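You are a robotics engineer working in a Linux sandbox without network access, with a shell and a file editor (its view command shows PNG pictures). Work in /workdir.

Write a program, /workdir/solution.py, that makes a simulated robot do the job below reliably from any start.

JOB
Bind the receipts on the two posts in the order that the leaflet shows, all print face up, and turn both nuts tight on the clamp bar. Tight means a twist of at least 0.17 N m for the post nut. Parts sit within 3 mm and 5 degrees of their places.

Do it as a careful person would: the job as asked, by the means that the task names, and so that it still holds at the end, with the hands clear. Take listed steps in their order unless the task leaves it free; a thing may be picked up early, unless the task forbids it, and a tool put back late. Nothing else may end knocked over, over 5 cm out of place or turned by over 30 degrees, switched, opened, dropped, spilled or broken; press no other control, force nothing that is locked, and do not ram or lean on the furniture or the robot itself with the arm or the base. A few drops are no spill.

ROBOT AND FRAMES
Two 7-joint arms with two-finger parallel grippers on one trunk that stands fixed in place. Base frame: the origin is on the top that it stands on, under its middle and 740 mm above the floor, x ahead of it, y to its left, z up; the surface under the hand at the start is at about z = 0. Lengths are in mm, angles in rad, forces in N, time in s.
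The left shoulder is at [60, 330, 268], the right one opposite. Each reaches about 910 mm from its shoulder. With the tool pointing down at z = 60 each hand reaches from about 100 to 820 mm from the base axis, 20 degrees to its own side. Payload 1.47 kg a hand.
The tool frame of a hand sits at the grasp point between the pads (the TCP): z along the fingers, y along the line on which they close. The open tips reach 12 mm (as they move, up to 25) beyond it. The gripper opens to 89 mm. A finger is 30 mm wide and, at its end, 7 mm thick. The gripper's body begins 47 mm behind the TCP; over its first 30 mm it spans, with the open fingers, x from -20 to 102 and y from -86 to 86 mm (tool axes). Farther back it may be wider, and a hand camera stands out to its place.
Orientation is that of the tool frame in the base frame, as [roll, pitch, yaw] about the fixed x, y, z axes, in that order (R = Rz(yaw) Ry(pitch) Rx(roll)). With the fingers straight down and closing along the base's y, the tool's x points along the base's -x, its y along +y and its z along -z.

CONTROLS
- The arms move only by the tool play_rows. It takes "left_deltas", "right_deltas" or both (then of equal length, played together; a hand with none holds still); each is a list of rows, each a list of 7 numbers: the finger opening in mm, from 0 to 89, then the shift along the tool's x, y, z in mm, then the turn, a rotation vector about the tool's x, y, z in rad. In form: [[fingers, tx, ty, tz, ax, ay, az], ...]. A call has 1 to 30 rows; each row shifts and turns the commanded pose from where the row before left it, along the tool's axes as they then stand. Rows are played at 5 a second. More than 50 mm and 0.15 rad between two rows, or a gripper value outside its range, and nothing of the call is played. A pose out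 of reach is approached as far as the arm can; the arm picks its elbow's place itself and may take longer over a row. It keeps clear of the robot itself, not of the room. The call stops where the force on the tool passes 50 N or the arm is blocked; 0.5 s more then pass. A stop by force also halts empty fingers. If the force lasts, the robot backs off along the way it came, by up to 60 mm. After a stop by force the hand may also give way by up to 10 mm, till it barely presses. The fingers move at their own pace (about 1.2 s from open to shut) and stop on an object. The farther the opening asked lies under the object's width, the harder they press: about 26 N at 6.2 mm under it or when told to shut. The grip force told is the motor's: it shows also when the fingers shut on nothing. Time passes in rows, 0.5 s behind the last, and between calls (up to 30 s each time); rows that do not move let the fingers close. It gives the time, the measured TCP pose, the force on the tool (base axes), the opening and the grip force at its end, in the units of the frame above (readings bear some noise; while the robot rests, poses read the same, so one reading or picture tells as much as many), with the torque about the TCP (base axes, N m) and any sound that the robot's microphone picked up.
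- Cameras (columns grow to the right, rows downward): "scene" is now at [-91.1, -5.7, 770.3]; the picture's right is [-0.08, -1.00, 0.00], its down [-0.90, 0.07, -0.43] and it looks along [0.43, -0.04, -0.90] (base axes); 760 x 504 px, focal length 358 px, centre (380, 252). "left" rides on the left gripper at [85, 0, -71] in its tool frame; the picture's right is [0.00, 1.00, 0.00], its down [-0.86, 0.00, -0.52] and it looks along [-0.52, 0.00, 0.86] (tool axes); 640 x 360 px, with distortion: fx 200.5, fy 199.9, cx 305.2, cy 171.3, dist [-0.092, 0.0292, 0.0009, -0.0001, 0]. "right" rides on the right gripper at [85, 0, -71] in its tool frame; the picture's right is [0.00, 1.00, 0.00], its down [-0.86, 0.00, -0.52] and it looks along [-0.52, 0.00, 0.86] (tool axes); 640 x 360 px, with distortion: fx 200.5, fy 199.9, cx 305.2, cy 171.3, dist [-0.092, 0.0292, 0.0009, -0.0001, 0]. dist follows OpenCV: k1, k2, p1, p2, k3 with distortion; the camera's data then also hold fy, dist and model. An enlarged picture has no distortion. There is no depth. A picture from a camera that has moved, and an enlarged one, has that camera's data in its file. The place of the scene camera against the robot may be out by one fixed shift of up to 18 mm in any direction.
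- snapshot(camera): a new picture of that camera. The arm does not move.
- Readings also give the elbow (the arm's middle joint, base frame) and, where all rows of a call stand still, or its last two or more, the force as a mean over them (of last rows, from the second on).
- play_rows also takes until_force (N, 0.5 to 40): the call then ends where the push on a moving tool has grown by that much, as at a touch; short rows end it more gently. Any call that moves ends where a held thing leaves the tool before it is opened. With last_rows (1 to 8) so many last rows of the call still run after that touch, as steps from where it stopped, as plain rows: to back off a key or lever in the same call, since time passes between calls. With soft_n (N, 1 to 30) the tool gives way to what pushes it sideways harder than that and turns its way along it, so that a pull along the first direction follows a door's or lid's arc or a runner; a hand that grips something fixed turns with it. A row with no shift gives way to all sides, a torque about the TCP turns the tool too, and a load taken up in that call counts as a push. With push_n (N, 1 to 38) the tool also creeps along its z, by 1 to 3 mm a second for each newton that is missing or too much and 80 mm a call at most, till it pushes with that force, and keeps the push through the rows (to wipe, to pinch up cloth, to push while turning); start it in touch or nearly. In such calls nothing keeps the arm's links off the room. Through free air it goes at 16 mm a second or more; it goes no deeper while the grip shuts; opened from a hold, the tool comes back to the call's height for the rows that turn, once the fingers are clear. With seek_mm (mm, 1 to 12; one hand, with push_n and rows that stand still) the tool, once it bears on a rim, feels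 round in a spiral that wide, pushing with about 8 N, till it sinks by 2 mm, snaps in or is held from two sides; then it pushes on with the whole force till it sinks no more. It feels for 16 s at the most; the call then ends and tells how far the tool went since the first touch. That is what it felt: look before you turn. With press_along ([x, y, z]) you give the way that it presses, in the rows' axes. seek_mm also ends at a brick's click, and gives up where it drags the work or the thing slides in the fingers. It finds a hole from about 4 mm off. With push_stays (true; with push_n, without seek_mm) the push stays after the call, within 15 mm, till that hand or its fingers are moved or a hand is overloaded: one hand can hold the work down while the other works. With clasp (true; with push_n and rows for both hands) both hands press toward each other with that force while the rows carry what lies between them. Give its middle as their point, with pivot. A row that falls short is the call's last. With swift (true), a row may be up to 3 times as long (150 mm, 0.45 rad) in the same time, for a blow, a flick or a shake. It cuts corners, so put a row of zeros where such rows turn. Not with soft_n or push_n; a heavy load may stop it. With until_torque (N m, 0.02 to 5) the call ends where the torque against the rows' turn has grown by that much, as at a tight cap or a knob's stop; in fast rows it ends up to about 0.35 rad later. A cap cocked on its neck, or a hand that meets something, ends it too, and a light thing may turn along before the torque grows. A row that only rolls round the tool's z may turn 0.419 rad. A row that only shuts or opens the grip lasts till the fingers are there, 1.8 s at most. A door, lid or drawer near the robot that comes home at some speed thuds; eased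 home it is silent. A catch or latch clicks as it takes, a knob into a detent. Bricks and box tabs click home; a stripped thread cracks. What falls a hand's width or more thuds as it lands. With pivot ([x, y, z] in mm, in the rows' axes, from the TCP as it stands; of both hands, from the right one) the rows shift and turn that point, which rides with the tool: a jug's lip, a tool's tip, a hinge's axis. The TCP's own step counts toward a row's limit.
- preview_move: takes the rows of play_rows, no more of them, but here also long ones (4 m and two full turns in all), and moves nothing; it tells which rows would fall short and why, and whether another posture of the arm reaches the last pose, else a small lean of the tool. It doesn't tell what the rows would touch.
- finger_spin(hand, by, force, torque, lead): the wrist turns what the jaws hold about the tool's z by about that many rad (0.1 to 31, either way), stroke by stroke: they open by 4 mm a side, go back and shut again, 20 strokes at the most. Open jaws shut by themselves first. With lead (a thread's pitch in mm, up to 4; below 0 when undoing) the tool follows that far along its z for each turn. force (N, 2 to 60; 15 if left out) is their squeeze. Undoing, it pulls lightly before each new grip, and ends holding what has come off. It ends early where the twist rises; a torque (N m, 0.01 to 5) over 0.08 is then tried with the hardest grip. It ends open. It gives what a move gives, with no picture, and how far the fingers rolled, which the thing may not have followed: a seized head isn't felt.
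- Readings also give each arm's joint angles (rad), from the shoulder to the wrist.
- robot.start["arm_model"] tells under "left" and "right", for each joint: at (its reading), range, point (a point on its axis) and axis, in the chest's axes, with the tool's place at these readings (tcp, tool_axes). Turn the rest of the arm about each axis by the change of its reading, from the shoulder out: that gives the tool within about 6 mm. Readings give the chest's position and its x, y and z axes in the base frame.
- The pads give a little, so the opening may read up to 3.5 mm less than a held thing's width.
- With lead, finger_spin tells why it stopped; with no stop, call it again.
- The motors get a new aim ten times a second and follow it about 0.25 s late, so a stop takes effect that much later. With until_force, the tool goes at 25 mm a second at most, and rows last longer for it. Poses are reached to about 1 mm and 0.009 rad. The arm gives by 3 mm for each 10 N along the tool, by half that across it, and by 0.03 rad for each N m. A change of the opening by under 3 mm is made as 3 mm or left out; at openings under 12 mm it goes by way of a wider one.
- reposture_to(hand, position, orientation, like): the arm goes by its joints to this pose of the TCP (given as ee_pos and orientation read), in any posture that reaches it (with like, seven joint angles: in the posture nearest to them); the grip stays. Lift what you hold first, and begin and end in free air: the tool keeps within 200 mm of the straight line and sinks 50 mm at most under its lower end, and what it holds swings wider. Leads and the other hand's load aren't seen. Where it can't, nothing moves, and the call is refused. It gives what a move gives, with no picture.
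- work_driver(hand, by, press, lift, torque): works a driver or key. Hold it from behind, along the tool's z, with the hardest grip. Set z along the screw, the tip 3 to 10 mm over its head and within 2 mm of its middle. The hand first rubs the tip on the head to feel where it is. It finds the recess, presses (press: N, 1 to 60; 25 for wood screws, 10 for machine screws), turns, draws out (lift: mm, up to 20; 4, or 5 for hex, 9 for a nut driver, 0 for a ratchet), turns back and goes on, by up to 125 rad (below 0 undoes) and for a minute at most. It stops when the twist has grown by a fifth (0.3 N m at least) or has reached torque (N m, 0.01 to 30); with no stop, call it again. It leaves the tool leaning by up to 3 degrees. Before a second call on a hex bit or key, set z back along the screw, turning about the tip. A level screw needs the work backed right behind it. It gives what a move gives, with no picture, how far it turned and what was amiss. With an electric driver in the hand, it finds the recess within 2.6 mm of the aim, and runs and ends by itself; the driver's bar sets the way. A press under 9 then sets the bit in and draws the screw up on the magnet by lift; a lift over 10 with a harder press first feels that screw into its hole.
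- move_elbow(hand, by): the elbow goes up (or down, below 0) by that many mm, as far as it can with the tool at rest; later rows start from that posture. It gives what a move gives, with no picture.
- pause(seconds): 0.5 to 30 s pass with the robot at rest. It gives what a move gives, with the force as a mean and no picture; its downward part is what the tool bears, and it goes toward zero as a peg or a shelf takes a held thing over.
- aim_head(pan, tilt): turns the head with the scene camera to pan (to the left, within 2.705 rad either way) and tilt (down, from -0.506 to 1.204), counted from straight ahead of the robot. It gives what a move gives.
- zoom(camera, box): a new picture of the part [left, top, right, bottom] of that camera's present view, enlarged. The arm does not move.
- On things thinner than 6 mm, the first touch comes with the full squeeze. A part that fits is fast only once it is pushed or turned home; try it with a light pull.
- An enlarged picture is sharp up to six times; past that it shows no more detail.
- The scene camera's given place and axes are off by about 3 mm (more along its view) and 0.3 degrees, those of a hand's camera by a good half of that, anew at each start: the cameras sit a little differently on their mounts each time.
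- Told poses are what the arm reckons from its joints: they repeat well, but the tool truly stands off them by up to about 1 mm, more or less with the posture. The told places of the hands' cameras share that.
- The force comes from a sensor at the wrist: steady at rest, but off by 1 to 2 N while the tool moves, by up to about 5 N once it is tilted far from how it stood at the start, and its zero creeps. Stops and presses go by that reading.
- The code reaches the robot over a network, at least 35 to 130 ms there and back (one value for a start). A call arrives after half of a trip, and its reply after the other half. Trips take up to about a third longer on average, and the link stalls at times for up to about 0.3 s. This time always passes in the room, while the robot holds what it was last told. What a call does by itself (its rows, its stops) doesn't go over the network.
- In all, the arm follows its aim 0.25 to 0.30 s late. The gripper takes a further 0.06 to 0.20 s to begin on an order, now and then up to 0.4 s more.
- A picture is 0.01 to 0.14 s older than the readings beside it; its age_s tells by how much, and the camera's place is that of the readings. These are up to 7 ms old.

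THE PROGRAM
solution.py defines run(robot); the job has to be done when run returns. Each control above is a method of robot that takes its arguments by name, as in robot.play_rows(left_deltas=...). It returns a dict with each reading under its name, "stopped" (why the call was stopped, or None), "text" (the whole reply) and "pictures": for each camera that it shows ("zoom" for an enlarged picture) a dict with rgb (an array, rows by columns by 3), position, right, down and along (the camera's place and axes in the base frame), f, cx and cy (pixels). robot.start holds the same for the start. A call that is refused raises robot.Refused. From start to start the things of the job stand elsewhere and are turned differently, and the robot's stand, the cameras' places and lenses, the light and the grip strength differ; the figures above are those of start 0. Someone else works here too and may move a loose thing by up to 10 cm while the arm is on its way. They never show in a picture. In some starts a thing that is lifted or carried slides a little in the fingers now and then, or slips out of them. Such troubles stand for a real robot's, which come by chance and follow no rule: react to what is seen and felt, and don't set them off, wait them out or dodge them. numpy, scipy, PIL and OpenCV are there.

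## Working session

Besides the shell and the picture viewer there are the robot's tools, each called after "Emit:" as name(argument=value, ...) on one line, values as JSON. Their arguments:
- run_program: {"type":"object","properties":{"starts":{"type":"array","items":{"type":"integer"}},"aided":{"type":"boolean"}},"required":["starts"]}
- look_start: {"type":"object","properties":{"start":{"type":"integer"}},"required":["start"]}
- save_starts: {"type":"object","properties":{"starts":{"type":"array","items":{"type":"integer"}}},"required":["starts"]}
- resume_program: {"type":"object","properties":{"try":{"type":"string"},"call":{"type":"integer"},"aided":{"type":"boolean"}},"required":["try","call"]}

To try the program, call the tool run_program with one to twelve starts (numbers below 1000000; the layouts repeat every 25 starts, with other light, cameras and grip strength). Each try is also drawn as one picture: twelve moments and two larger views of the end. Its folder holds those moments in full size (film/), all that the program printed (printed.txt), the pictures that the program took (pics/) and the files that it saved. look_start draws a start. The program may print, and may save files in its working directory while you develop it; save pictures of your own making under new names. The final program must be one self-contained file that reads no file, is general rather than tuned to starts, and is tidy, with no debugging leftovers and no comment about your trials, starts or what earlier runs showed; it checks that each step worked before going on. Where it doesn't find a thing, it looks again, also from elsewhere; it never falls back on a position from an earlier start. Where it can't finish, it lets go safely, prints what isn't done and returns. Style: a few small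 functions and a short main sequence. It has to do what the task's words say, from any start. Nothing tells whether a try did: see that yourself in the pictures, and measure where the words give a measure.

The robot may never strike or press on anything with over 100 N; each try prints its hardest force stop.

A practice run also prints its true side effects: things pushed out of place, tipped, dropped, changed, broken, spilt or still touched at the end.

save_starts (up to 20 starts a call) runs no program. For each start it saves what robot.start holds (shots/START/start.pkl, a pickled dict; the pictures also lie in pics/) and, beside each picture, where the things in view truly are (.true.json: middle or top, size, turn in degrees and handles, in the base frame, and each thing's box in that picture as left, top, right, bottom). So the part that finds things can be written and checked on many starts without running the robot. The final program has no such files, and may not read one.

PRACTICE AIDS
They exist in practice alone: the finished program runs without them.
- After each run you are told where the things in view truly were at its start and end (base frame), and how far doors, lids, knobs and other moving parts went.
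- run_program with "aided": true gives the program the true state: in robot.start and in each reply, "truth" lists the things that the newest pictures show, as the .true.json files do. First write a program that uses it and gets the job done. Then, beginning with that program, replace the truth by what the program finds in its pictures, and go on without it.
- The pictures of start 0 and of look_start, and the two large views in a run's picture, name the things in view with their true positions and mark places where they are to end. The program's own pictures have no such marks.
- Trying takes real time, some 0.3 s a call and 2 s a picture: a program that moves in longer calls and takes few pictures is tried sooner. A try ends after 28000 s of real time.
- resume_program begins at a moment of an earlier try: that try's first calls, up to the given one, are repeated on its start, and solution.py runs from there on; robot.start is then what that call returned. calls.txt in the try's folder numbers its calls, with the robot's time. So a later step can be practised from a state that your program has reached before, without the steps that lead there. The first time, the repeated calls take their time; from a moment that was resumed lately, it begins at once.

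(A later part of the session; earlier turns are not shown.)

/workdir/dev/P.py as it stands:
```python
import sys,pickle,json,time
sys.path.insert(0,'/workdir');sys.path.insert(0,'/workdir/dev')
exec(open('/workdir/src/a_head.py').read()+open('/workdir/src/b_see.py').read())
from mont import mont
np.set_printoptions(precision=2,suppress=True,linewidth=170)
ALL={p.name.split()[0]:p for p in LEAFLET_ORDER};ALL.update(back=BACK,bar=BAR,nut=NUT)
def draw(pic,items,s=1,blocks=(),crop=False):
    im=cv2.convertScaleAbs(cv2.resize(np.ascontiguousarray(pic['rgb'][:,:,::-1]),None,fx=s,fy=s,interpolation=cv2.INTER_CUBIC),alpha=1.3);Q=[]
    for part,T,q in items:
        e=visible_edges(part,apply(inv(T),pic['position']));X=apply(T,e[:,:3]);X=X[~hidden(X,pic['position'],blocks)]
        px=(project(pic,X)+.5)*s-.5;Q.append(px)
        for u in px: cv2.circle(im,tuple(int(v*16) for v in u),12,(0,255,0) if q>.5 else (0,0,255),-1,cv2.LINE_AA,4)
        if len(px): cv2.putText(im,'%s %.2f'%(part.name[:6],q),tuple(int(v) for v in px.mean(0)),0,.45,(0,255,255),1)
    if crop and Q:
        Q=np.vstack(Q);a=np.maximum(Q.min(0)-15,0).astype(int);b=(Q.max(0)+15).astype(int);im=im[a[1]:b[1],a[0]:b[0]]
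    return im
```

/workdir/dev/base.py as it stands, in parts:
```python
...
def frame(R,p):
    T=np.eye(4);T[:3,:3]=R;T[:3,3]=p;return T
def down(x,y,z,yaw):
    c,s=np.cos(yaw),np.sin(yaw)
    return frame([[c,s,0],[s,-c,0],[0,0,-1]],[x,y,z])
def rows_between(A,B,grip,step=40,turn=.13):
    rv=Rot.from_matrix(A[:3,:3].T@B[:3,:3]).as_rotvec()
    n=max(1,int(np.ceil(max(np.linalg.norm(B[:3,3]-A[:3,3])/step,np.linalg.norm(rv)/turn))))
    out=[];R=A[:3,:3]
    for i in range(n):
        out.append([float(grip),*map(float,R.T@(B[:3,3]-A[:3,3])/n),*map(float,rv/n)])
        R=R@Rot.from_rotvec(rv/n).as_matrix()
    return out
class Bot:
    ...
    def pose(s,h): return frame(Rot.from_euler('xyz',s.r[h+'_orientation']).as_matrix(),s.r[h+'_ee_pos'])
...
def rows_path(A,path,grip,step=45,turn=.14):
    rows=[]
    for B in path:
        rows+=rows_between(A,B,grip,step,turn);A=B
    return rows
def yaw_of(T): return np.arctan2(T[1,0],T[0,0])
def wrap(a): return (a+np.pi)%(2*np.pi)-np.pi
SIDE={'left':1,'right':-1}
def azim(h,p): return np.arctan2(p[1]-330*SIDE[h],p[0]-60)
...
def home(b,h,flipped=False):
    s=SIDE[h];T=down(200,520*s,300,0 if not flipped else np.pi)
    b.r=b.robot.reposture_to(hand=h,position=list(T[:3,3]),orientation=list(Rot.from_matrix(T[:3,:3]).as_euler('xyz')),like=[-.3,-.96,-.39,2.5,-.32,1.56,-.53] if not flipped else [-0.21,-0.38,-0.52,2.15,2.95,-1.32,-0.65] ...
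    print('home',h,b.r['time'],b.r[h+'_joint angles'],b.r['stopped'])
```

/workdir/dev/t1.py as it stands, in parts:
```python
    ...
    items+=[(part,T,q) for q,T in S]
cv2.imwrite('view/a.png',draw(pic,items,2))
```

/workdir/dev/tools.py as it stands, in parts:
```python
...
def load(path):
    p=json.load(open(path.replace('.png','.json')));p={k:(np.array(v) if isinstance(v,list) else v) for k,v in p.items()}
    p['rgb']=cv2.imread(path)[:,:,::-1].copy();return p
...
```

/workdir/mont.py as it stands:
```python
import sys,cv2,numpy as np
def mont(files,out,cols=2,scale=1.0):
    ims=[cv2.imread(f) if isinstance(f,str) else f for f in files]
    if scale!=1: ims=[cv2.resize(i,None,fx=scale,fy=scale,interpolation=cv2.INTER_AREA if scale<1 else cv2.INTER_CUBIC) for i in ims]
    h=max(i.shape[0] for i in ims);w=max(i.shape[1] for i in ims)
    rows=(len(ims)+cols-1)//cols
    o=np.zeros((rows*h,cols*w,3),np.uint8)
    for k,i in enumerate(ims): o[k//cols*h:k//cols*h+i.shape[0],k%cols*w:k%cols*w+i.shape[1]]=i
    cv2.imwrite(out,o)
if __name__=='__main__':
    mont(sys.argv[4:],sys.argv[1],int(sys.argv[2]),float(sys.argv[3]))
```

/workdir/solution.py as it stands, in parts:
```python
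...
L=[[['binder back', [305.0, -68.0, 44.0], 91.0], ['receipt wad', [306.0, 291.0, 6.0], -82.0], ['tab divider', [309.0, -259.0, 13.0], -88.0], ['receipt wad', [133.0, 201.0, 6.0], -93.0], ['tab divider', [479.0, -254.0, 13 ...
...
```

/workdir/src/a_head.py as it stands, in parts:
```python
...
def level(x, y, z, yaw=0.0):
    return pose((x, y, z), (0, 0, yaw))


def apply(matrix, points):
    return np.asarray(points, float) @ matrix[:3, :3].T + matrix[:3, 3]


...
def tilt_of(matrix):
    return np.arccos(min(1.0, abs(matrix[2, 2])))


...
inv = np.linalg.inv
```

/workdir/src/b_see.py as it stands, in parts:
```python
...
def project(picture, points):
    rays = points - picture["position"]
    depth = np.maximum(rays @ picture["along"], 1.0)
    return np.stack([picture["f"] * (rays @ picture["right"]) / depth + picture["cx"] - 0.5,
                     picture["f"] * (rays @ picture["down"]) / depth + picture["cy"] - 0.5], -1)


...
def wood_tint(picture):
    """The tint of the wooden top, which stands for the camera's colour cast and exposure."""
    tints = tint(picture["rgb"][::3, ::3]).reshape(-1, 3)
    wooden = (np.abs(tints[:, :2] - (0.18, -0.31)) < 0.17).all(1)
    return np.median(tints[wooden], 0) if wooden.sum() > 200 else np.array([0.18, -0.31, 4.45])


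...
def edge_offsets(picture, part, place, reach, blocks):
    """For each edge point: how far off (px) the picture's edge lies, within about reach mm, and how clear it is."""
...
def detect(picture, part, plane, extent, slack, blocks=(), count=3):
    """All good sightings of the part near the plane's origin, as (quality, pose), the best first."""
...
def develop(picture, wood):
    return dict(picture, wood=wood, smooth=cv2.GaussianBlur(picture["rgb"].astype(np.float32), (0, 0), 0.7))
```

Emit:
run_program(starts=[0])

```text
start 0: the program ran to its end; ended at 173 s after 1871 calls; force stops 0; side effects: none; picture: runs/008_start0/film.png
truly, at the start (base frame, mm): binder back middle [305.0, -68.0, 44.0], turned 91.0 degrees; receipt wad middle [306.0, 291.0, 6.0], turned -82.0 degrees; tab divider middle [309.0, -259.0, 13.0], turned -88.0 degrees; receipt wad middle [133.0, 201.0, 6.0], turned -93.0 degrees; tab divider middle [479.0, -254.0, 13.0], turned -88.0 degrees; receipt wad middle [443.0, 196.0, 6.0], turned -85.0 degrees; tab divider middle [224.0, -261.0, 13.0], turned -88.0 degrees; receipt wad middle [140.0, -77.0, 6.0], turned -158.0 degrees; tab divider middle [394.0, -256.0, 13.0], turned -88.0 degrees; binder cover middle [449.0, -15.0, 11.0], turned -107.0 degrees; clamp bar middle [377.0, 24.0, 5.0], turned -91.0 degrees; post nut middle [40.0, -223.0, 8.0], turned 110.0 degrees; post nut middle [308.0, 115.0, 8.0], turned 137.0 degrees; divider rest middle [352.0, -250.0, 6.0], turned -88.0 degrees; leaflet middle [632.0, -50.0, 133.0], turned -92.0 degrees; cover rest middle [475.0, -40.0, 6.0], turned -90.0 degrees
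truly, at the end (base frame, mm): binder back middle [305.0, -68.0, 44.0], turned 91.0 degrees; receipt wad middle [306.0, 291.0, 6.0], turned -82.0 degrees; tab divider middle [309.0, -259.0, 13.0], turned -88.0 degrees; receipt wad middle [133.0, 201.0, 6.0], turned -93.0 degrees; tab divider middle [479.0, -254.0, 13.0], turned -88.0 degrees; receipt wad middle [443.0, 196.0, 6.0], turned -85.0 degrees; tab divider middle [224.0, -261.0, 13.0], turned -88.0 degrees; receipt wad middle [140.0, -77.0, 6.0], turned -158.0 degrees; tab divider middle [394.0, -256.0, 13.0], turned -88.0 degrees; binder cover middle [449.0, -15.0, 11.0], turned -107.0 degrees; clamp bar middle [377.0, 24.0, 5.0], turned -91.0 degrees; post nut middle [40.0, -223.0, 8.0], turned 110.0 degrees; post nut middle [308.0, 115.0, 8.0], turned 137.0 degrees; ribbon cassette middle [230.0, 480.0, 16.0], turned -90.0 degrees; thumb nut middle [230.0, 395.0, 8.0], turned -90.0 degrees; print head middle [305.0, 455.0, 6.0], turned -90.0 degrees
 1.559, -0.543] None
home right 5.9 [-0.302, -0.965, -0.394, 2.503, -0.321, 1.564, -0.531] None
N right 7.5 [0.199, -0.613, 0.01, 2.581, 0.0, 1.173, 0.005]
home right 64.2 [-0.302, -0.965, -0.396, 2.503, -0.319, 1.562, -0.532] None
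N left 66.4 [0.19, -0.616, 0.007, 2.583, 0.009, 1.175, -0.003]
home left 87.0 [-0.297, -0.96, -0.393, 2.501, -0.321, 1.564, -0.531] None
A right 91.9 [-1.401, 0.407, 1.913, 2.143, 2.723, -1.171, 0.508]
home right 113.9 [-0.3, -0.962, -0.394, 2.501, -0.319, 1.566, -0.534] None
A left 118.5 [-1.396, 0.408, 1.909, 2.145, 2.721, -1.171, 0.508]
home left 132.4 [-0.302, -0.963, -0.396, 2.501, -0.318, 1.562, -0.534] None
B right 136.8 [1.756, 0.459, -1.897, 2.145, -2.674, -1.196, -0.557]
home right 155.2 [-0.3, -0.96, -0.391, 2.499, -0.319, 1.566, -0.529] None
B left 160.7 [1.792, 0.424, -1.906, 2.145, -2.707, -1.176, -0.522]
home left 172.6 [-0.3, -0.962, -0.393, 2.503, -0.321, 1.564, -0.531] None
0 back [305.0, -68.0] 91.0 3lA+ 11[40, -223]NONE
1 back [351.0, -122.0] -85.0 6[194, -290]NONE
2 back [305.0, -153.0] -82.0 6[188, -380]NONE
3 back [69.0, -188.0] 94.0 1[373, 245]rN-,lN-,lA-,lB- 2rN-,lN-,rA-,rB+ 3[78, 177]lA-,lB- 4rN-,lN-,rA-,rB+ 5[477, 160]rN-,lN-,lA-,lB- 6[196, -305]NONE 7rN-,lN-,rA-,lA-,rB+ 8rN-,lN-,rA-,rB+ 9rN-,lN-,rA-,rB+ 10rN-,lN-,rA-,lA-,rB+ 11[262, -45]rN-,lN-,rA-,lA-,rB-,lB-
4 back [307.0, -63.0] -93.0 6rA+
5 back [304.0, -145.0] -90.0 6[211, -341]NONE
6 back [302.0, -19.0] 94.0 6rA+
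7 back [241.0, -26.0] 76.0 3[114, 186]NONE 6[170, -277]NONE 11[-21, -98]NONE
8 back [240.0, -14.0] 38.0 6lN+ 7lA+
9 back [290.0, -52.0] -91.0 6[191, -282]NONE
10 back [259.0, -60.0] 65.0 6lN+ 11[103, -218]NONE
11 back [292.0, -57.0] -91.0 12lN+
12 back [317.0, -342.0] -85.0 11[155, -330]NONE 12[225, -309]lN-
13 back [306.0, 44.0] 84.0 3lN+ 6rA+
14 back [234.0, -293.0] 168.0 12[263, -203]rN-,lN-,rA-,rB-
15 back [323.0, -72.0] -88.0 
16 back [305.0, 31.0] 83.0 12[90, -186]NONE
17 back [194.0, -17.0] -34.0 11lN+
18 back [325.0, -52.0] 138.0 6lN+
19 back [274.0, -62.0] -64.0 6lN+ 10lA+ 11[154, -231]NONE
20 back [336.0, -80.0] -101.0 6rA+ 12[38, -184]NONE
21 back [216.0, -320.0] -68.0 1[344, -84]rN-,lN-,rA-,lA-,rB-,lB- 2[169, -539]rN-,rA-,rB- 3[66, -198]NONE 4[339, -531]rN-,rA-,rB- 5[434, -105]rN-,lN-,rA-,rB- 6[84, -543]rN-,rB- 7[201, -54]rN-,lN-,rA-,lA-,rB-,lB- 8[254, -535]rN-,rA-,rB- 9[272, -569]rN-,rA-,rB-
22 back [295.0, 33.0] 101.0 3lN+ 6rA+
23 back [325.0, -19.0] -88.0 7[110, 207]NONE 12[153, -223]NONE
24 back [334.0, -267.0] 0.0 7rA+
```

```bash
cd /workdir; cat dev/base.py > solution.py; python3 -c "
import json;print('L='+repr(json.load(open('dev/layouts.json'))))" >> solution.py; cat >> solution.py <<'EOF'
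def run(robot):
    b=Bot(robot);home(b,'left');home(b,'right');seen=set()
    for li,k in[(0,11),(1,6),(2,6),(3,0),(3,6),(5,6),(7,3),(7,6),(7,11),(9,6),(10,11),(12,11),(12,12),(16,12),(19,11),(20,12),(21,0),(21,3),(23,7),(23,12)]:
        name,c,a=L[li][k];a=np.radians(a);c=np.array(c[:2],float)
        if 'div' in name:c-=7*np.array([np.cos(a),np.sin(a)])
        out=[]
        for h in('right','left'):
            r=np.linalg.norm(c-[60,330*SIDE[h]]);o=''
            if r>760: continue
            for yaw in([a,a+np.pi] if k<11 else azim(h,c)+np.arange(8)*np.pi/4):
                t=robot.preview_move(**{h+'_deltas':rows_between(b.pose(h),down(*c,28,yaw),65 if k<11 else 35,4000,4)})['text']
                o+='.' if 'short' not in t else 'P' if 'another posture of the arm reaches' in t and 'no ' not in t else 'L' if 'lean' in t else 'x'
                if (o[-1],k<11) not in seen or (o[-1]=='L' and k<11): seen.add((o[-1],k<11));print('    ',t[-170:])
            out.append('%s r=%d %s'%(h,r,o))
        print(li,name,c,out)
EOF
```

```text
(no output)
```

Emit:
run_program(starts=[0])

```text
start 0: the program ran to its end; ended at 18 s after 190 calls; force stops 0; side effects: none; picture: runs/009_start0/film.png
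truly, at the start (base frame, mm): binder back middle [305.0, -68.0, 44.0], turned 91.0 degrees; receipt wad middle [306.0, 291.0, 6.0], turned -82.0 degrees; tab divider middle [309.0, -259.0, 13.0], turned -88.0 degrees; receipt wad middle [133.0, 201.0, 6.0], turned -93.0 degrees; tab divider middle [479.0, -254.0, 13.0], turned -88.0 degrees; receipt wad middle [443.0, 196.0, 6.0], turned -85.0 degrees; tab divider middle [224.0, -261.0, 13.0], turned -88.0 degrees; receipt wad middle [140.0, -77.0, 6.0], turned -158.0 degrees; tab divider middle [394.0, -256.0, 13.0], turned -88.0 degrees; binder cover middle [449.0, -15.0, 11.0], turned -107.0 degrees; clamp bar middle [377.0, 24.0, 5.0], turned -91.0 degrees; post nut middle [40.0, -223.0, 8.0], turned 110.0 degrees; post nut middle [308.0, 115.0, 8.0], turned 137.0 degrees; divider rest middle [352.0, -250.0, 6.0], turned -88.0 degrees; leaflet middle [632.0, -50.0, 133.0], turned -92.0 degrees; cover rest middle [475.0, -40.0, 6.0], turned -90.0 degrees
truly, at the end (base frame, mm): binder back middle [305.0, -68.0, 44.0], turned 91.0 degrees; receipt wad middle [306.0, 291.0, 6.0], turned -82.0 degrees; tab divider middle [309.0, -259.0, 13.0], turned -88.0 degrees; receipt wad middle [133.0, 201.0, 6.0], turned -93.0 degrees; tab divider middle [479.0, -254.0, 13.0], turned -88.0 degrees; receipt wad middle [443.0, 196.0, 6.0], turned -85.0 degrees; tab divider middle [224.0, -261.0, 13.0], turned -88.0 degrees; receipt wad middle [140.0, -77.0, 6.0], turned -158.0 degrees; tab divider middle [394.0, -256.0, 13.0], turned -88.0 degrees; binder cover middle [449.0, -15.0, 11.0], turned -107.0 degrees; clamp bar middle [377.0, 24.0, 5.0], turned -91.0 degrees; post nut middle [40.0, -223.0, 8.0], turned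 110.0 degrees; post nut middle [308.0, 115.0, 8.0], turned 137.0 degrees; ribbon cassette middle [230.0, 480.0, 16.0], turned -90.0 degrees; thumb nut middle [230.0, 395.0, 8.0], turned -90.0 degrees; print head middle [305.0, 455.0, 6.0], turned -90.0 degrees
home left 3.0 [-0.318, -0.958, -0.389, 2.503, -0.312, 1.559, -0.543] None
home right 5.9 [-0.302, -0.965, -0.394, 2.503, -0.321, 1.564, -0.531] None
     t's body; short by 323.0 mm and 1.309 rad; no clear posture reaches the last pose from here; it does with the tool turned by [-0.14, -0.209, 0.0] rad about the base axes)
0 post nut [  40. -223.] ['right r=108 xxxxxxxx', 'left r=553 xxxxxxxx']
     houlder); short by 101.0 mm and 0.454 rad; no clear posture reaches the last pose from here; it does with the tool turned by [-0.175, 0.192, 0.0] rad about the base axes)
1 tab divider [ 194.49 -283.02] ['right r=142 xx', 'left r=627 xx']
2 tab divider [ 188.37 -373.01] ['right r=135 xx', 'left r=714 xx']
     right hand would fall short: row 1 (row 1: the arm would meet the robot's body; short by 329.0 mm and 1.204 rad; another posture of the arm reaches the last pose)
3 binder back [  69. -188.] ['right r=142 Px', 'left r=518 xx']
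3 tab divider [ 194.43 -298.18] ['right r=138 xx', 'left r=642 xx']
5 tab divider [ 211.61 -334.03] ['right r=151 xx', 'left r=681 xx']
7 receipt wad [114. 186.] ['right r=518 xx', 'left r=153 xx']
7 tab divider [ 169.51 -270.02] ['right r=124 xx', 'left r=609 xx']
     right hand would fall short: row 1 (row 1: the arm would meet the robot's body; short by 438.0 mm and 1.518 rad; another posture of the arm reaches the last pose)
7 post nut [-21. -98.] ['right r=245 PxxPPxxx', 'left r=435 xPxxxxxP']
9 tab divider [ 190.63 -275.01] ['right r=141 xx', 'left r=618 xx']
10 post nut [ 103. -218.] ['right r=119 PPxxxPxx', 'left r=549 xxxxxxxx']
12 post nut [ 155. -330.] ['right r=95 xxxxxxxx', 'left r=666 xxxxxxxx']
     every row is in reach
12 post nut [ 225. -309.] ['right r=166 PPxPxPxP', 'left r=659 x...xPx.']
16 post nut [  90. -186.] ['right r=147 PPxPxPxP', 'left r=516 xxxxxxxx']
19 post nut [ 154. -231.] ['right r=136 PPxPxPxP', 'left r=568 xxxxxxxx']
20 post nut [  38. -184.] ['right r=147 PPxPxPxP', 'left r=514 xxxxxxxx']
21 binder back [ 216. -320.] ['right r=156 xx', 'left r=668 xx']
21 receipt wad [  66. -198.] ['right r=132 xx', 'left r=528 xx']
23 receipt wad [110. 207.] ['right r=539 xx', 'left r=132 xx']
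23 post nut [ 153. -223.] ['right r=141 PPxPxPxP', 'left r=560 xxxxxxxx']
```

```bash
cd /workdir; cut -c1-200 runs/009_start0/printed.txt
```

```text
home left 3.0 [-0.318, -0.958, -0.389, 2.503, -0.312, 1.559, -0.543] None
home right 5.9 [-0.302, -0.965, -0.394, 2.503, -0.321, 1.564, -0.531] None
     t's body; short by 323.0 mm and 1.309 rad; no clear posture reaches the last pose from here; it does with the tool turned by [-0.14, -0.209, 0.0] rad about the base axes)
0 post nut [  40. -223.] ['right r=108 xxxxxxxx', 'left r=553 xxxxxxxx']
     houlder); short by 101.0 mm and 0.454 rad; no clear posture reaches the last pose from here; it does with the tool turned by [-0.175, 0.192, 0.0] rad about the base axes)
1 tab divider [ 194.49 -283.02] ['right r=142 xx', 'left r=627 xx']
2 tab divider [ 188.37 -373.01] ['right r=135 xx', 'left r=714 xx']
     right hand would fall short: row 1 (row 1: the arm would meet the robot's body; short by 329.0 mm and 1.204 rad; another posture of the arm reaches the last pose)
3 binder back [  69. -188.] ['right r=142 Px', 'left r=518 xx']
3 tab divider [ 194.43 -298.18] ['right r=138 xx', 'left r=642 xx']
5 tab divider [ 211.61 -334.03] ['right r=151 xx', 'left r=681 xx']
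7 receipt wad [114. 186.] ['right r=518 xx', 'left r=153 xx']
7 tab divider [ 169.51 -270.02] ['right r=124 xx', 'left r=609 xx']
     right hand would fall short: row 1 (row 1: the arm would meet the robot's body; short by 438.0 mm and 1.518 rad; another posture of the arm reaches the last pose)
7 post nut [-21. -98.] ['right r=245 PxxPPxxx', 'left r=435 xPxxxxxP']
9 tab divider [ 190.63 -275.01] ['right r=141 xx', 'left r=618 xx']
10 post nut [ 103. -218.] ['right r=119 PPxxxPxx', 'left r=549 xxxxxxxx']
12 post nut [ 155. -330.] ['right r=95 xxxxxxxx', 'left r=666 xxxxxxxx']
     every row is in reach
12 post nut [ 225. -309.] ['right r=166 PPxPxPxP', 'left r=659 x...xPx.']
16 post nut [  90. -186.] ['right r=147 PPxPxPxP', 'left r=516 xxxxxxxx']
19 post nut [ 154. -231.] ['right r=136 PPxPxPxP', 'left r=568 xxxxxxxx']
20 post nut [  38. -184.] ['right r=147 PPxPxPxP', 'left r=514 xxxxxxxx']
21 binder back [ 216. -320.] ['right r=156 xx', 'left r=668 xx']
21 receipt wad [  66. -198.] ['right r=132 xx', 'left r=528 xx']
23 receipt wad [110. 207.] ['right r=539 xx', 'left r=132 xx']
23 post nut [ 153. -223.] ['right r=141 PPxPxPxP', 'left r=560 xxxxxxxx']
```

```bash
cd /workdir; cat dev/base.py > solution.py; python3 -c "
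import json;print('L='+repr(json.load(open('dev/layouts.json'))))" >> solution.py; cat >> solution.py <<'EOF'
import collections,re
LIKE={'N':([.2,-.7,0,2.55,0,1.25,0],0),'A':([-1.3,.3,1.7,2.4,2.5,-.9,0.6],np.pi),'B':([1.7,.3,-1.7,2.4,-2.5,-.9,-.6],np.pi)}
def polar(h,A,B,mid,bulge,lean):
    o=np.array([60,330*SIDE[h]]);v=[]
    for T,l in((A,0),(B,lean)):
        az=azim(h,T[:3,3]);v.append(np.array([np.linalg.norm(T[:2,3]-o),az,T[2,3],mid+wrap(yaw_of(T)-az-mid),l]))
    out=[]
    for t in np.arange(1,6)/6:
        r,az,z,y,l=v[0]+(v[1]-v[0])*t;r+=bulge*np.sin(np.pi*t)
        out.append(down(o[0]+r*np.cos(az),o[1]+r*np.sin(az),z,az+y)@frame(Rot.from_rotvec([0,l,0]).as_matrix(),[0,0,0]))
    return out+[B]
def run(robot):
    b=Bot(robot);home(b,'left');home(b,'right');res={};why=collections.Counter()
    hard=[(0,11),(1,6),(2,6),(3,6),(5,6),(7,3),(7,6),(7,11),(9,6),(10,11),(12,11),(16,12),(19,11),(20,12),(21,3),(23,7),(23,12),(3,0),(21,0)]
    for post in 'NAB':
      for h in('right','left'):
        s=SIDE[h];like,mid=LIKE[post];T=down(350,270*s,230,-.2*s+mid)
        b.r=robot.reposture_to(hand=h,position=list(T[:3,3]),orientation=list(Rot.from_matrix(T[:3,:3]).as_euler('xyz')),like=like)
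        A=b.pose(h)
        def ok(path,g):
            t=robot.preview_move(**{h+'_deltas':rows_path(A,path,g,4000,4)})['text']
            if 'short' in t: why[re.search(r'\(row \d+: (.*?); short',t).group(1)]+=1
            return 'short' not in t
        for li,k in hard:
            name,c,a=L[li][k];a=np.radians(a);c=np.array([*c[:2],4.]);u=np.array([np.cos(a),np.sin(a),0])
            if 'div' in name:c-=7*u;c[2]=8
            if k==0: c=max((c+x*u+15.5*np.array([-u[1],u[0],0]) for x in(-46,34)),key=lambda p:np.hypot(p[0]-60,p[1]+330));c[2]=65
            r=np.linalg.norm(c[:2]-[60,330*s])
            if r>760 or (post!='N' and r>300): continue
            found=[]
            for lean in(0,.25,.45,.65):
                for j,yaw in enumerate([a,a+np.pi] if 0<k<11 else azim(h,c)+np.arange(8)*np.pi/4):
                    for off in((0,-25,-45) if 0<k<11 else(0,)):
                        G=down(*c,yaw)@frame(Rot.from_rotvec([0,lean,0]).as_matrix(),[off,0,0])@frame(np.eye(3),[0,0,-23])
                        H=G@frame(np.eye(3),[0,0,-110])
                        if ok(polar(h,A,H,mid,0,lean)+[G,H],65 if 0<k<11 else 35): found.append('%.2f/%d/%d'%(lean,j,off))
                if found: break
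            res.setdefault((li,k),[]).append(h[0]+post+':'+(' '.join(found) or '-'))
        home(b,h)
    for k,v in res.items(): print(k,L[k[0]][k[1]][1][:2],' | '.join(v))
    print(why)
EOF
```

```text
(no output)
```

Emit:
run_program(starts=[0])

```text
start 0: the program ran to its end; ended at 125 s after 1114 calls; force stops 0; side effects: none; picture: runs/010_start0/film.png
truly, at the start (base frame, mm): binder back middle [305.0, -68.0, 44.0], turned 91.0 degrees; receipt wad middle [306.0, 291.0, 6.0], turned -82.0 degrees; tab divider middle [309.0, -259.0, 13.0], turned -88.0 degrees; receipt wad middle [133.0, 201.0, 6.0], turned -93.0 degrees; tab divider middle [479.0, -254.0, 13.0], turned -88.0 degrees; receipt wad middle [443.0, 196.0, 6.0], turned -85.0 degrees; tab divider middle [224.0, -261.0, 13.0], turned -88.0 degrees; receipt wad middle [140.0, -77.0, 6.0], turned -158.0 degrees; tab divider middle [394.0, -256.0, 13.0], turned -88.0 degrees; binder cover middle [449.0, -15.0, 11.0], turned -107.0 degrees; clamp bar middle [377.0, 24.0, 5.0], turned -91.0 degrees; post nut middle [40.0, -223.0, 8.0], turned 110.0 degrees; post nut middle [308.0, 115.0, 8.0], turned 137.0 degrees; divider rest middle [352.0, -250.0, 6.0], turned -88.0 degrees; leaflet middle [632.0, -50.0, 133.0], turned -92.0 degrees; cover rest middle [475.0, -40.0, 6.0], turned -90.0 degrees
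truly, at the end (base frame, mm): binder back middle [305.0, -68.0, 44.0], turned 91.0 degrees; receipt wad middle [306.0, 291.0, 6.0], turned -82.0 degrees; tab divider middle [309.0, -259.0, 13.0], turned -88.0 degrees; receipt wad middle [133.0, 201.0, 6.0], turned -93.0 degrees; tab divider middle [479.0, -254.0, 13.0], turned -88.0 degrees; receipt wad middle [443.0, 196.0, 6.0], turned -85.0 degrees; tab divider middle [224.0, -261.0, 13.0], turned -88.0 degrees; receipt wad middle [140.0, -77.0, 6.0], turned -158.0 degrees; tab divider middle [394.0, -256.0, 13.0], turned -88.0 degrees; binder cover middle [449.0, -15.0, 11.0], turned -107.0 degrees; clamp bar middle [377.0, 24.0, 5.0], turned -91.0 degrees; post nut middle [40.0, -223.0, 8.0], turned 110.0 degrees; post nut middle [308.0, 115.0, 8.0], turned 137.0 degrees; ribbon cassette middle [230.0, 480.0, 16.0], turned -90.0 degrees; thumb nut middle [230.0, 395.0, 8.0], turned -90.0 degrees; print head middle [305.0, 455.0, 6.0], turned -90.0 degrees
5
(7, 3) [114.0, 186.0] rN:0.25/1/-25 0.25/1/-45 | lN:0.25/1/-25 0.25/1/-45 | lA:0.00/0/-25 0.00/0/-45 0.00/1/-45 | lB:0.00/0/-25 0.00/0/-45 0.00/1/-45
(7, 6) [170.0, -277.0] rN:0.25/0/-25 0.25/0/-45 | lN:0.25/0/-25 0.25/0/-45 | rA:0.25/0/-25 0.25/0/-45 | rB:0.00/0/-25 0.00/0/-45
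(7, 11) [-21.0, -98.0] rN:0.00/4/0 | lN:0.25/3/0 | rA:- | rB:-
(9, 6) [191.0, -282.0] rN:0.25/0/-25 0.25/0/-45 | lN:0.25/0/0 0.25/0/-25 0.25/0/-45 | rA:0.00/0/-45 | rB:0.00/0/-25 0.00/0/-45
(10, 11) [103.0, -218.0] rN:0.25/3/0 | lN:0.65/0/0 0.65/6/0 0.65/7/0 | rA:0.00/1/0 | rB:0.00/5/0
(12, 11) [155.0, -330.0] rN:- | lN:0.65/6/0 | rA:0.65/4/0 | rB:-
(16, 12) [90.0, -186.0] rN:0.25/3/0 0.25/4/0 0.25/5/0 | lN:0.45/0/0 0.45/1/0 0.45/6/0 0.45/7/0 | rA:0.00/1/0 0.00/3/0 0.00/5/0 0.00/7/0 | rB:0.00/0/0 0.00/1/0 0.00/3/0 0.00/5/0
(19, 11) [154.0, -231.0] rN:0.25/3/0 | lN:0.25/0/0 | rA:0.00/1/0 0.00/3/0 | rB:0.00/0/0 0.00/1/0 0.00/3/0 0.00/5/0 0.00/7/0
(20, 12) [38.0, -184.0] rN:0.25/3/0 0.25/4/0 0.25/5/0 | lN:0.45/0/0 0.45/7/0 | rA:0.00/1/0 0.00/3/0 0.00/5/0 0.00/7/0 | rB:0.25/3/0 0.25/4/0
(21, 3) [66.0, -198.0] rN:0.25/0/-45 | lN:0.65/0/-25 0.65/0/-45 | rA:0.25/0/-45 | rB:0.25/0/-45
(23, 7) [110.0, 207.0] rN:0.45/1/-25 0.45/1/-45 | lN:0.25/1/-25 0.25/1/-45 | lA:0.00/1/-45 | lB:0.00/1/-45
(23, 12) [153.0, -223.0] rN:0.25/3/0 0.25/5/0 | lN:0.25/0/0 | rA:0.00/1/0 0.00/3/0 | rB:0.00/0/0 0.00/1/0 0.00/3/0 0.00/5/0 0.00/7/0
(3, 0) [69.0, -188.0] rN:0.00/0/0 0.00/1/0 0.00/2/0 0.00/3/0 0.00/5/0 0.00/6/0 0.00/7/0 | lN:0.45/0/0 0.45/7/0 | rA:0.00/1/0 0.00/2/0 0.00/3/0 0.00/5/0 0.00/6/0 0.00/7/0 | rB:0.00/0/0 0.00/1/0 0.00/2/0 0.00/3/0 0.00/5/0 0.00/6/0
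(21, 0) [216.0, -320.0] rN:0.00/0/0 0.00/1/0 0.00/2/0 0.00/3/0 0.00/5/0 0.00/6/0 0.00/7/0 | lN:0.00/0/0 0.00/1/0 0.00/2/0 0.00/3/0 0.00/4/0 0.00/5/0 0.00/6/0 0.00/7/0 | rA:0.00/1/0 0.00/2/0 0.00/3/0 | rB:0.00/0/0 0.00/1/0 0.00/2/0 0.00/3/0 0.00/4/0 0.00/5/0 0.00/6/0 0.00/7/0
Counter({"the arm would meet the robot's body": 557, 'the arm would meet the other arm': 252, 'joint 2, 4 at its end (1 is at the shoulder)': 37, 'the arm is stretched': 30, 'joint 1, 6 at its end (1 is at the shoulder)': 20, 'joint 5, 7 at its end (1 is at the shoulder)': 9, 'joint 1, 7 at its end (1 is at the shoulder)': 9, 'joint 4, 7 at its end (1 is at the shoulder)': 8, 'joint 4 at its end (1 is at the shoulder)': 3, 'joint 2, 4, 7 at its end (1 is at the shoulder)': 1, 'joint 7 at its end (1 is at the shoulder)': 1, 'joint 3, 5, 7 at its end (1 is at the shoulder)': 1})
```

```bash
cd /workdir; grep "^(" runs/010_start0/printed.txt | head -5 | cut -c1-250
```

```text
(0, 11) [40.0, -223.0] rN:0.65/3/0 0.65/5/0 | lN:0.65/0/0 0.65/7/0 | rA:0.65/3/0 | rB:0.65/3/0
(1, 6) [194.0, -290.0] rN:0.25/0/-25 0.25/0/-45 | lN:0.00/0/-25 0.00/0/-45 | rA:0.00/0/-45 | rB:0.00/0/-25 0.00/0/-45
(2, 6) [188.0, -380.0] rN:0.25/1/-25 0.25/1/-45 | lN:- | rA:0.25/1/-25 0.25/1/-45 | rB:0.00/1/-45
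(3, 6) [196.0, -305.0] rN:0.45/0/-25 0.45/0/-45 0.45/1/-45 | lN:0.45/0/-25 0.45/0/-45 | rA:0.25/0/-45 | rB:0.25/0/-45 0.25/1/-45
(5, 6) [211.0, -341.0] rN:0.25/0/-25 0.25/0/-45 0.25/1/-45 | lN:0.00/0/-45 | rA:0.25/0/-25 0.25/0/-45 | rB:0.00/0/-45
```

```bash
cd /workdir; cat > dev/t2.py <<'EOF'
from P import *
from tools import load
P=pickle.load(open('runs/007_start0/pics.pkl','rb'));ims=[]
wood={c:wood_tint(load('runs/007_start0/pics/000_%s.png'%c)) for c in('left','right')}
print(wood,[wood_tint(p) for p in P[:12:2]])
def resid(pic,part,T,blocks=()):
    e,o,off,cl,span=edge_offsets(pic,part,T,1.0,blocks);X=apply(T,e[:,:3])
    n=np.c_[e[:,4],-e[:,3],0*e[:,0]]@T[:3,:3].T;sc=((project(pic,X+n)-project(pic,X))*o).sum(1);mm=off/np.where(abs(sc)>.05,sc,pic['f']/150);s=''
    for g in(0,1,2):
        for nm,m in(('+x',e[:,4]>.7),('-x',e[:,4]<-.7),('+y',e[:,3]<-.7),('-y',e[:,3]>.7),('post',abs(e[:,5])>.5)):
            m=m&(e[:,6]==g)&(cl>.5)
            if m.any(): s+=' %d%s %.2f'%(g,nm,np.median(mm[m]))
    return s
for i,n,z in[(0,'white',12),(1,'white',None),(3,'white',None),(6,'red',13.5),(7,'red',None),(18,'green',13.5),(19,'green',None),(5,'white',21),(11,'red',22.5),(5,'back',9),(11,'back',9),(5,'cover',12),(23,'cover',12),(5,'bar',9),(5,'nut',16),(0,'yellow',12),(5,'blue',12)]:
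    p=P[i];pic=develop(p,wood[p['cam']]);part=ALL[n];T=p['T'][p['cam']]
    if z is None: plane,ext=level(*T[:2,3],T[2,3]-(13 if n=='white' else 15)),(20,20)
    else: plane,ext=level(*T[:2,3],z),(200,200)
    S=detect(pic,part,plane,ext,(5,.1 if n=='cover' or z is None else .005),count=1)
    if not S: print(i,n,'none');continue
    q,F=S[0];print(i,n,'q%.2f'%q,F[:3,3],'%.2f tilt %.2f'%(np.degrees(yaw_of(F)),np.degrees(tilt_of(F))),'tool',(inv(T)@F)[:3,3],'\n     ',resid(pic,part,F))
    if i in(1,7,11) or n=='cover' and i==23: ims.append(draw(pic,[(part,F,q)],2,crop=True))
mont(ims,'view/a.png',5)
EOF
python3 dev/t2.py
```

```text
{'left': array([ 0.15, -0.32,  4.41]), 'right': array([ 0.15, -0.32,  4.38])} [array([ 0.13, -0.3 ,  4.48]), array([ 0.13, -0.29,  4.6 ]), array([ 0.13, -0.29,  4.6 ]), array([ 0.14, -0.29,  4.25]), array([ 0.15, -0.29,  4.58]), array([ 0.15, -0.31,  4.37])]
0 white q0.79 [305.19 292.24  15.46] -82.11 tilt 0.10 tool [ 1.1  -0.19 68.74] 
       0+x -0.08 0-x -0.01 0+y 0.05 0-y 0.02 1+x 0.06 1-x 0.19 1+y 0.05 1-y 0.14 2+x -0.03 2-x -0.22 2+y -0.34 2-y -0.59
1 white q0.82 [304.31 291.7  149.53] -82.27 tilt 0.26 tool [ 1.13 -1.03 10.47] 
       0-x 0.01 0+y -0.01 0-y -0.02 1+x 0.01 1-x -0.06 1+y -0.08 1-y -0.05 2+x 0.15 2-x -0.35 2+y -0.53 2-y -0.45
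3 white q0.64 [305.99 -76.7  104.81] 90.81 tilt 0.33 tool [ 2.26 -0.28 10.6 ] 
       0-x 0.02 0+y -0.04 0-y -0.05 1+x 0.01 1-x 0.00 1+y 0.00 1-y -0.12 2+x 0.17 2-x -0.34 2+y -0.60 2-y -0.36
6 red q0.97 [ 311.21 -252.42   15.32] -88.48 tilt 0.10 tool [ 0.81 -3.4  72.86] 
       0+x -0.04 0-x -0.84 0+y 0.02 0-y 0.01 1+x -0.20 1-x -0.04 1+y 0.15 1-y 0.04
7 red q0.88 [ 310.17 -252.54  146.17] -88.32 tilt 0.47 tool [ 0.27 -2.25 13.93] 
       0+x 0.01 0-x 0.14 0+y -0.09 0-y -0.03 1+x -0.58 1-x -0.21 1+y -0.06 1-y -0.15
18 green q1.00 [ 481.03 -247.3    14.95] -88.47 tilt 0.20 tool [ 0.86 -1.72 72.94] 
       0+x -0.04 0-x -0.43 0+y 0.02 0-y 0.04 1+x -0.27 1-x 0.03 1+y 0.16 1-y 0.01
19 green q0.88 [ 480.58 -245.76  146.99] -88.46 tilt 0.30 tool [-0.39 -2.2  14.01] 
       0+x 0.01 0-x 0.19 0+y -0.16 0-y -0.06 1+x -0.63 1-x -0.26 1+y -0.21 1-y -0.33
5 white q0.64 [304.51 -77.88  23.56] 90.82 tilt 0.08 tool [  3.68   1.07 146.45] 
       0+x -0.03 0-x -0.16 0+y 0.35 0-y 0.40 1+x -0.67 1-x 0.02 1+y -0.39 1-y -0.52 2+x -0.15 2-x 0.21 2+y 0.02 2-y -0.65
11 red q0.83 [301.77 -71.45  25.26] 91.17 tilt 0.12 tool [  1.42  -3.22 145.04] 
       0+x -0.03 0-x -0.26 0+y 0.10 0-y 0.06 1+x 0.38 1-x 0.40 1+y -0.17 1-y -0.30
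5 back q0.14 [457.45  -7.19   7.9 ] -103.71 tilt 0.07 tool [ -64.93 -152.77  162.52] 
       0+x -0.13 0-x 0.48 0+y -0.35 0-y -0.11 1post -0.09 2-x 0.60 2+y -0.09 2-y 0.01
11 back q0.01 [449.63  -2.44   9.3 ] -103.53 tilt 0.01 tool [ 67.52 145.91 161.51] 
       0+x -0.27 0+y 0.13 0-y -0.02 2+x 0.30 2+y -0.02 2-y 0.41
5 cover q0.31 [451.27 -15.01  12.21] 72.12 tilt 4.15 tool [ -57.18 -146.5   158.2 ] 
       0+x -0.02 0+y 0.08 0-y 0.01 1+x 0.03 1+y 1.14 1-y -1.07 2+x -1.67 2-x -1.28 2+y -0.68 2-y -0.01
23 cover q0.45 [444.04 -13.81  13.18] -106.32 tilt 7.76 tool [ 59.12 139.67 157.21] 
       0+x -0.04 0+y -0.00 0-y 0.60 1+x 0.12 1-x 0.01 1+y 0.94 1-y -0.51 2+x 0.00 2+y 0.00 2-y 0.03
5 bar q0.56 [377.99  19.47  10.59] 88.18 tilt 0.02 tool [-92.67 -73.7  159.49] 
       0+x -0.00 0-x 0.16 0+y -1.51 0-y -0.01 1+x 0.51 1-x 0.26 1+y 0.71 1-y 0.15
5 nut q0.42 [308.28 115.89  17.46] -0.00 tilt 0.00 tool [-190.03   -5.35  152.18] 
       0+x -0.07 0-x -0.00 0-y 0.07 1+x 1.07 1-x 1.42 1+y 0.39
0 yellow q0.00 [157.55 215.39  11.54] -111.97 tilt 0.00 tool [ -54.69 -156.99   73.06] 
       1+y 0.93 2+x -1.11 2-x -0.10 2+y -0.38 2-y -0.01
5 blue q0.44 [132.01 -75.05   8.79] 21.65 tilt 0.01 tool [ -1.56 173.57 160.59] 
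       0+x 0.00 0+y -0.43 0-y -0.00 1+x 0.36 1-x -0.71 1+y 0.17 1-y -0.14 2+x -0.54 2-x 0.46 2+y 0.49 2-y 0.52
```

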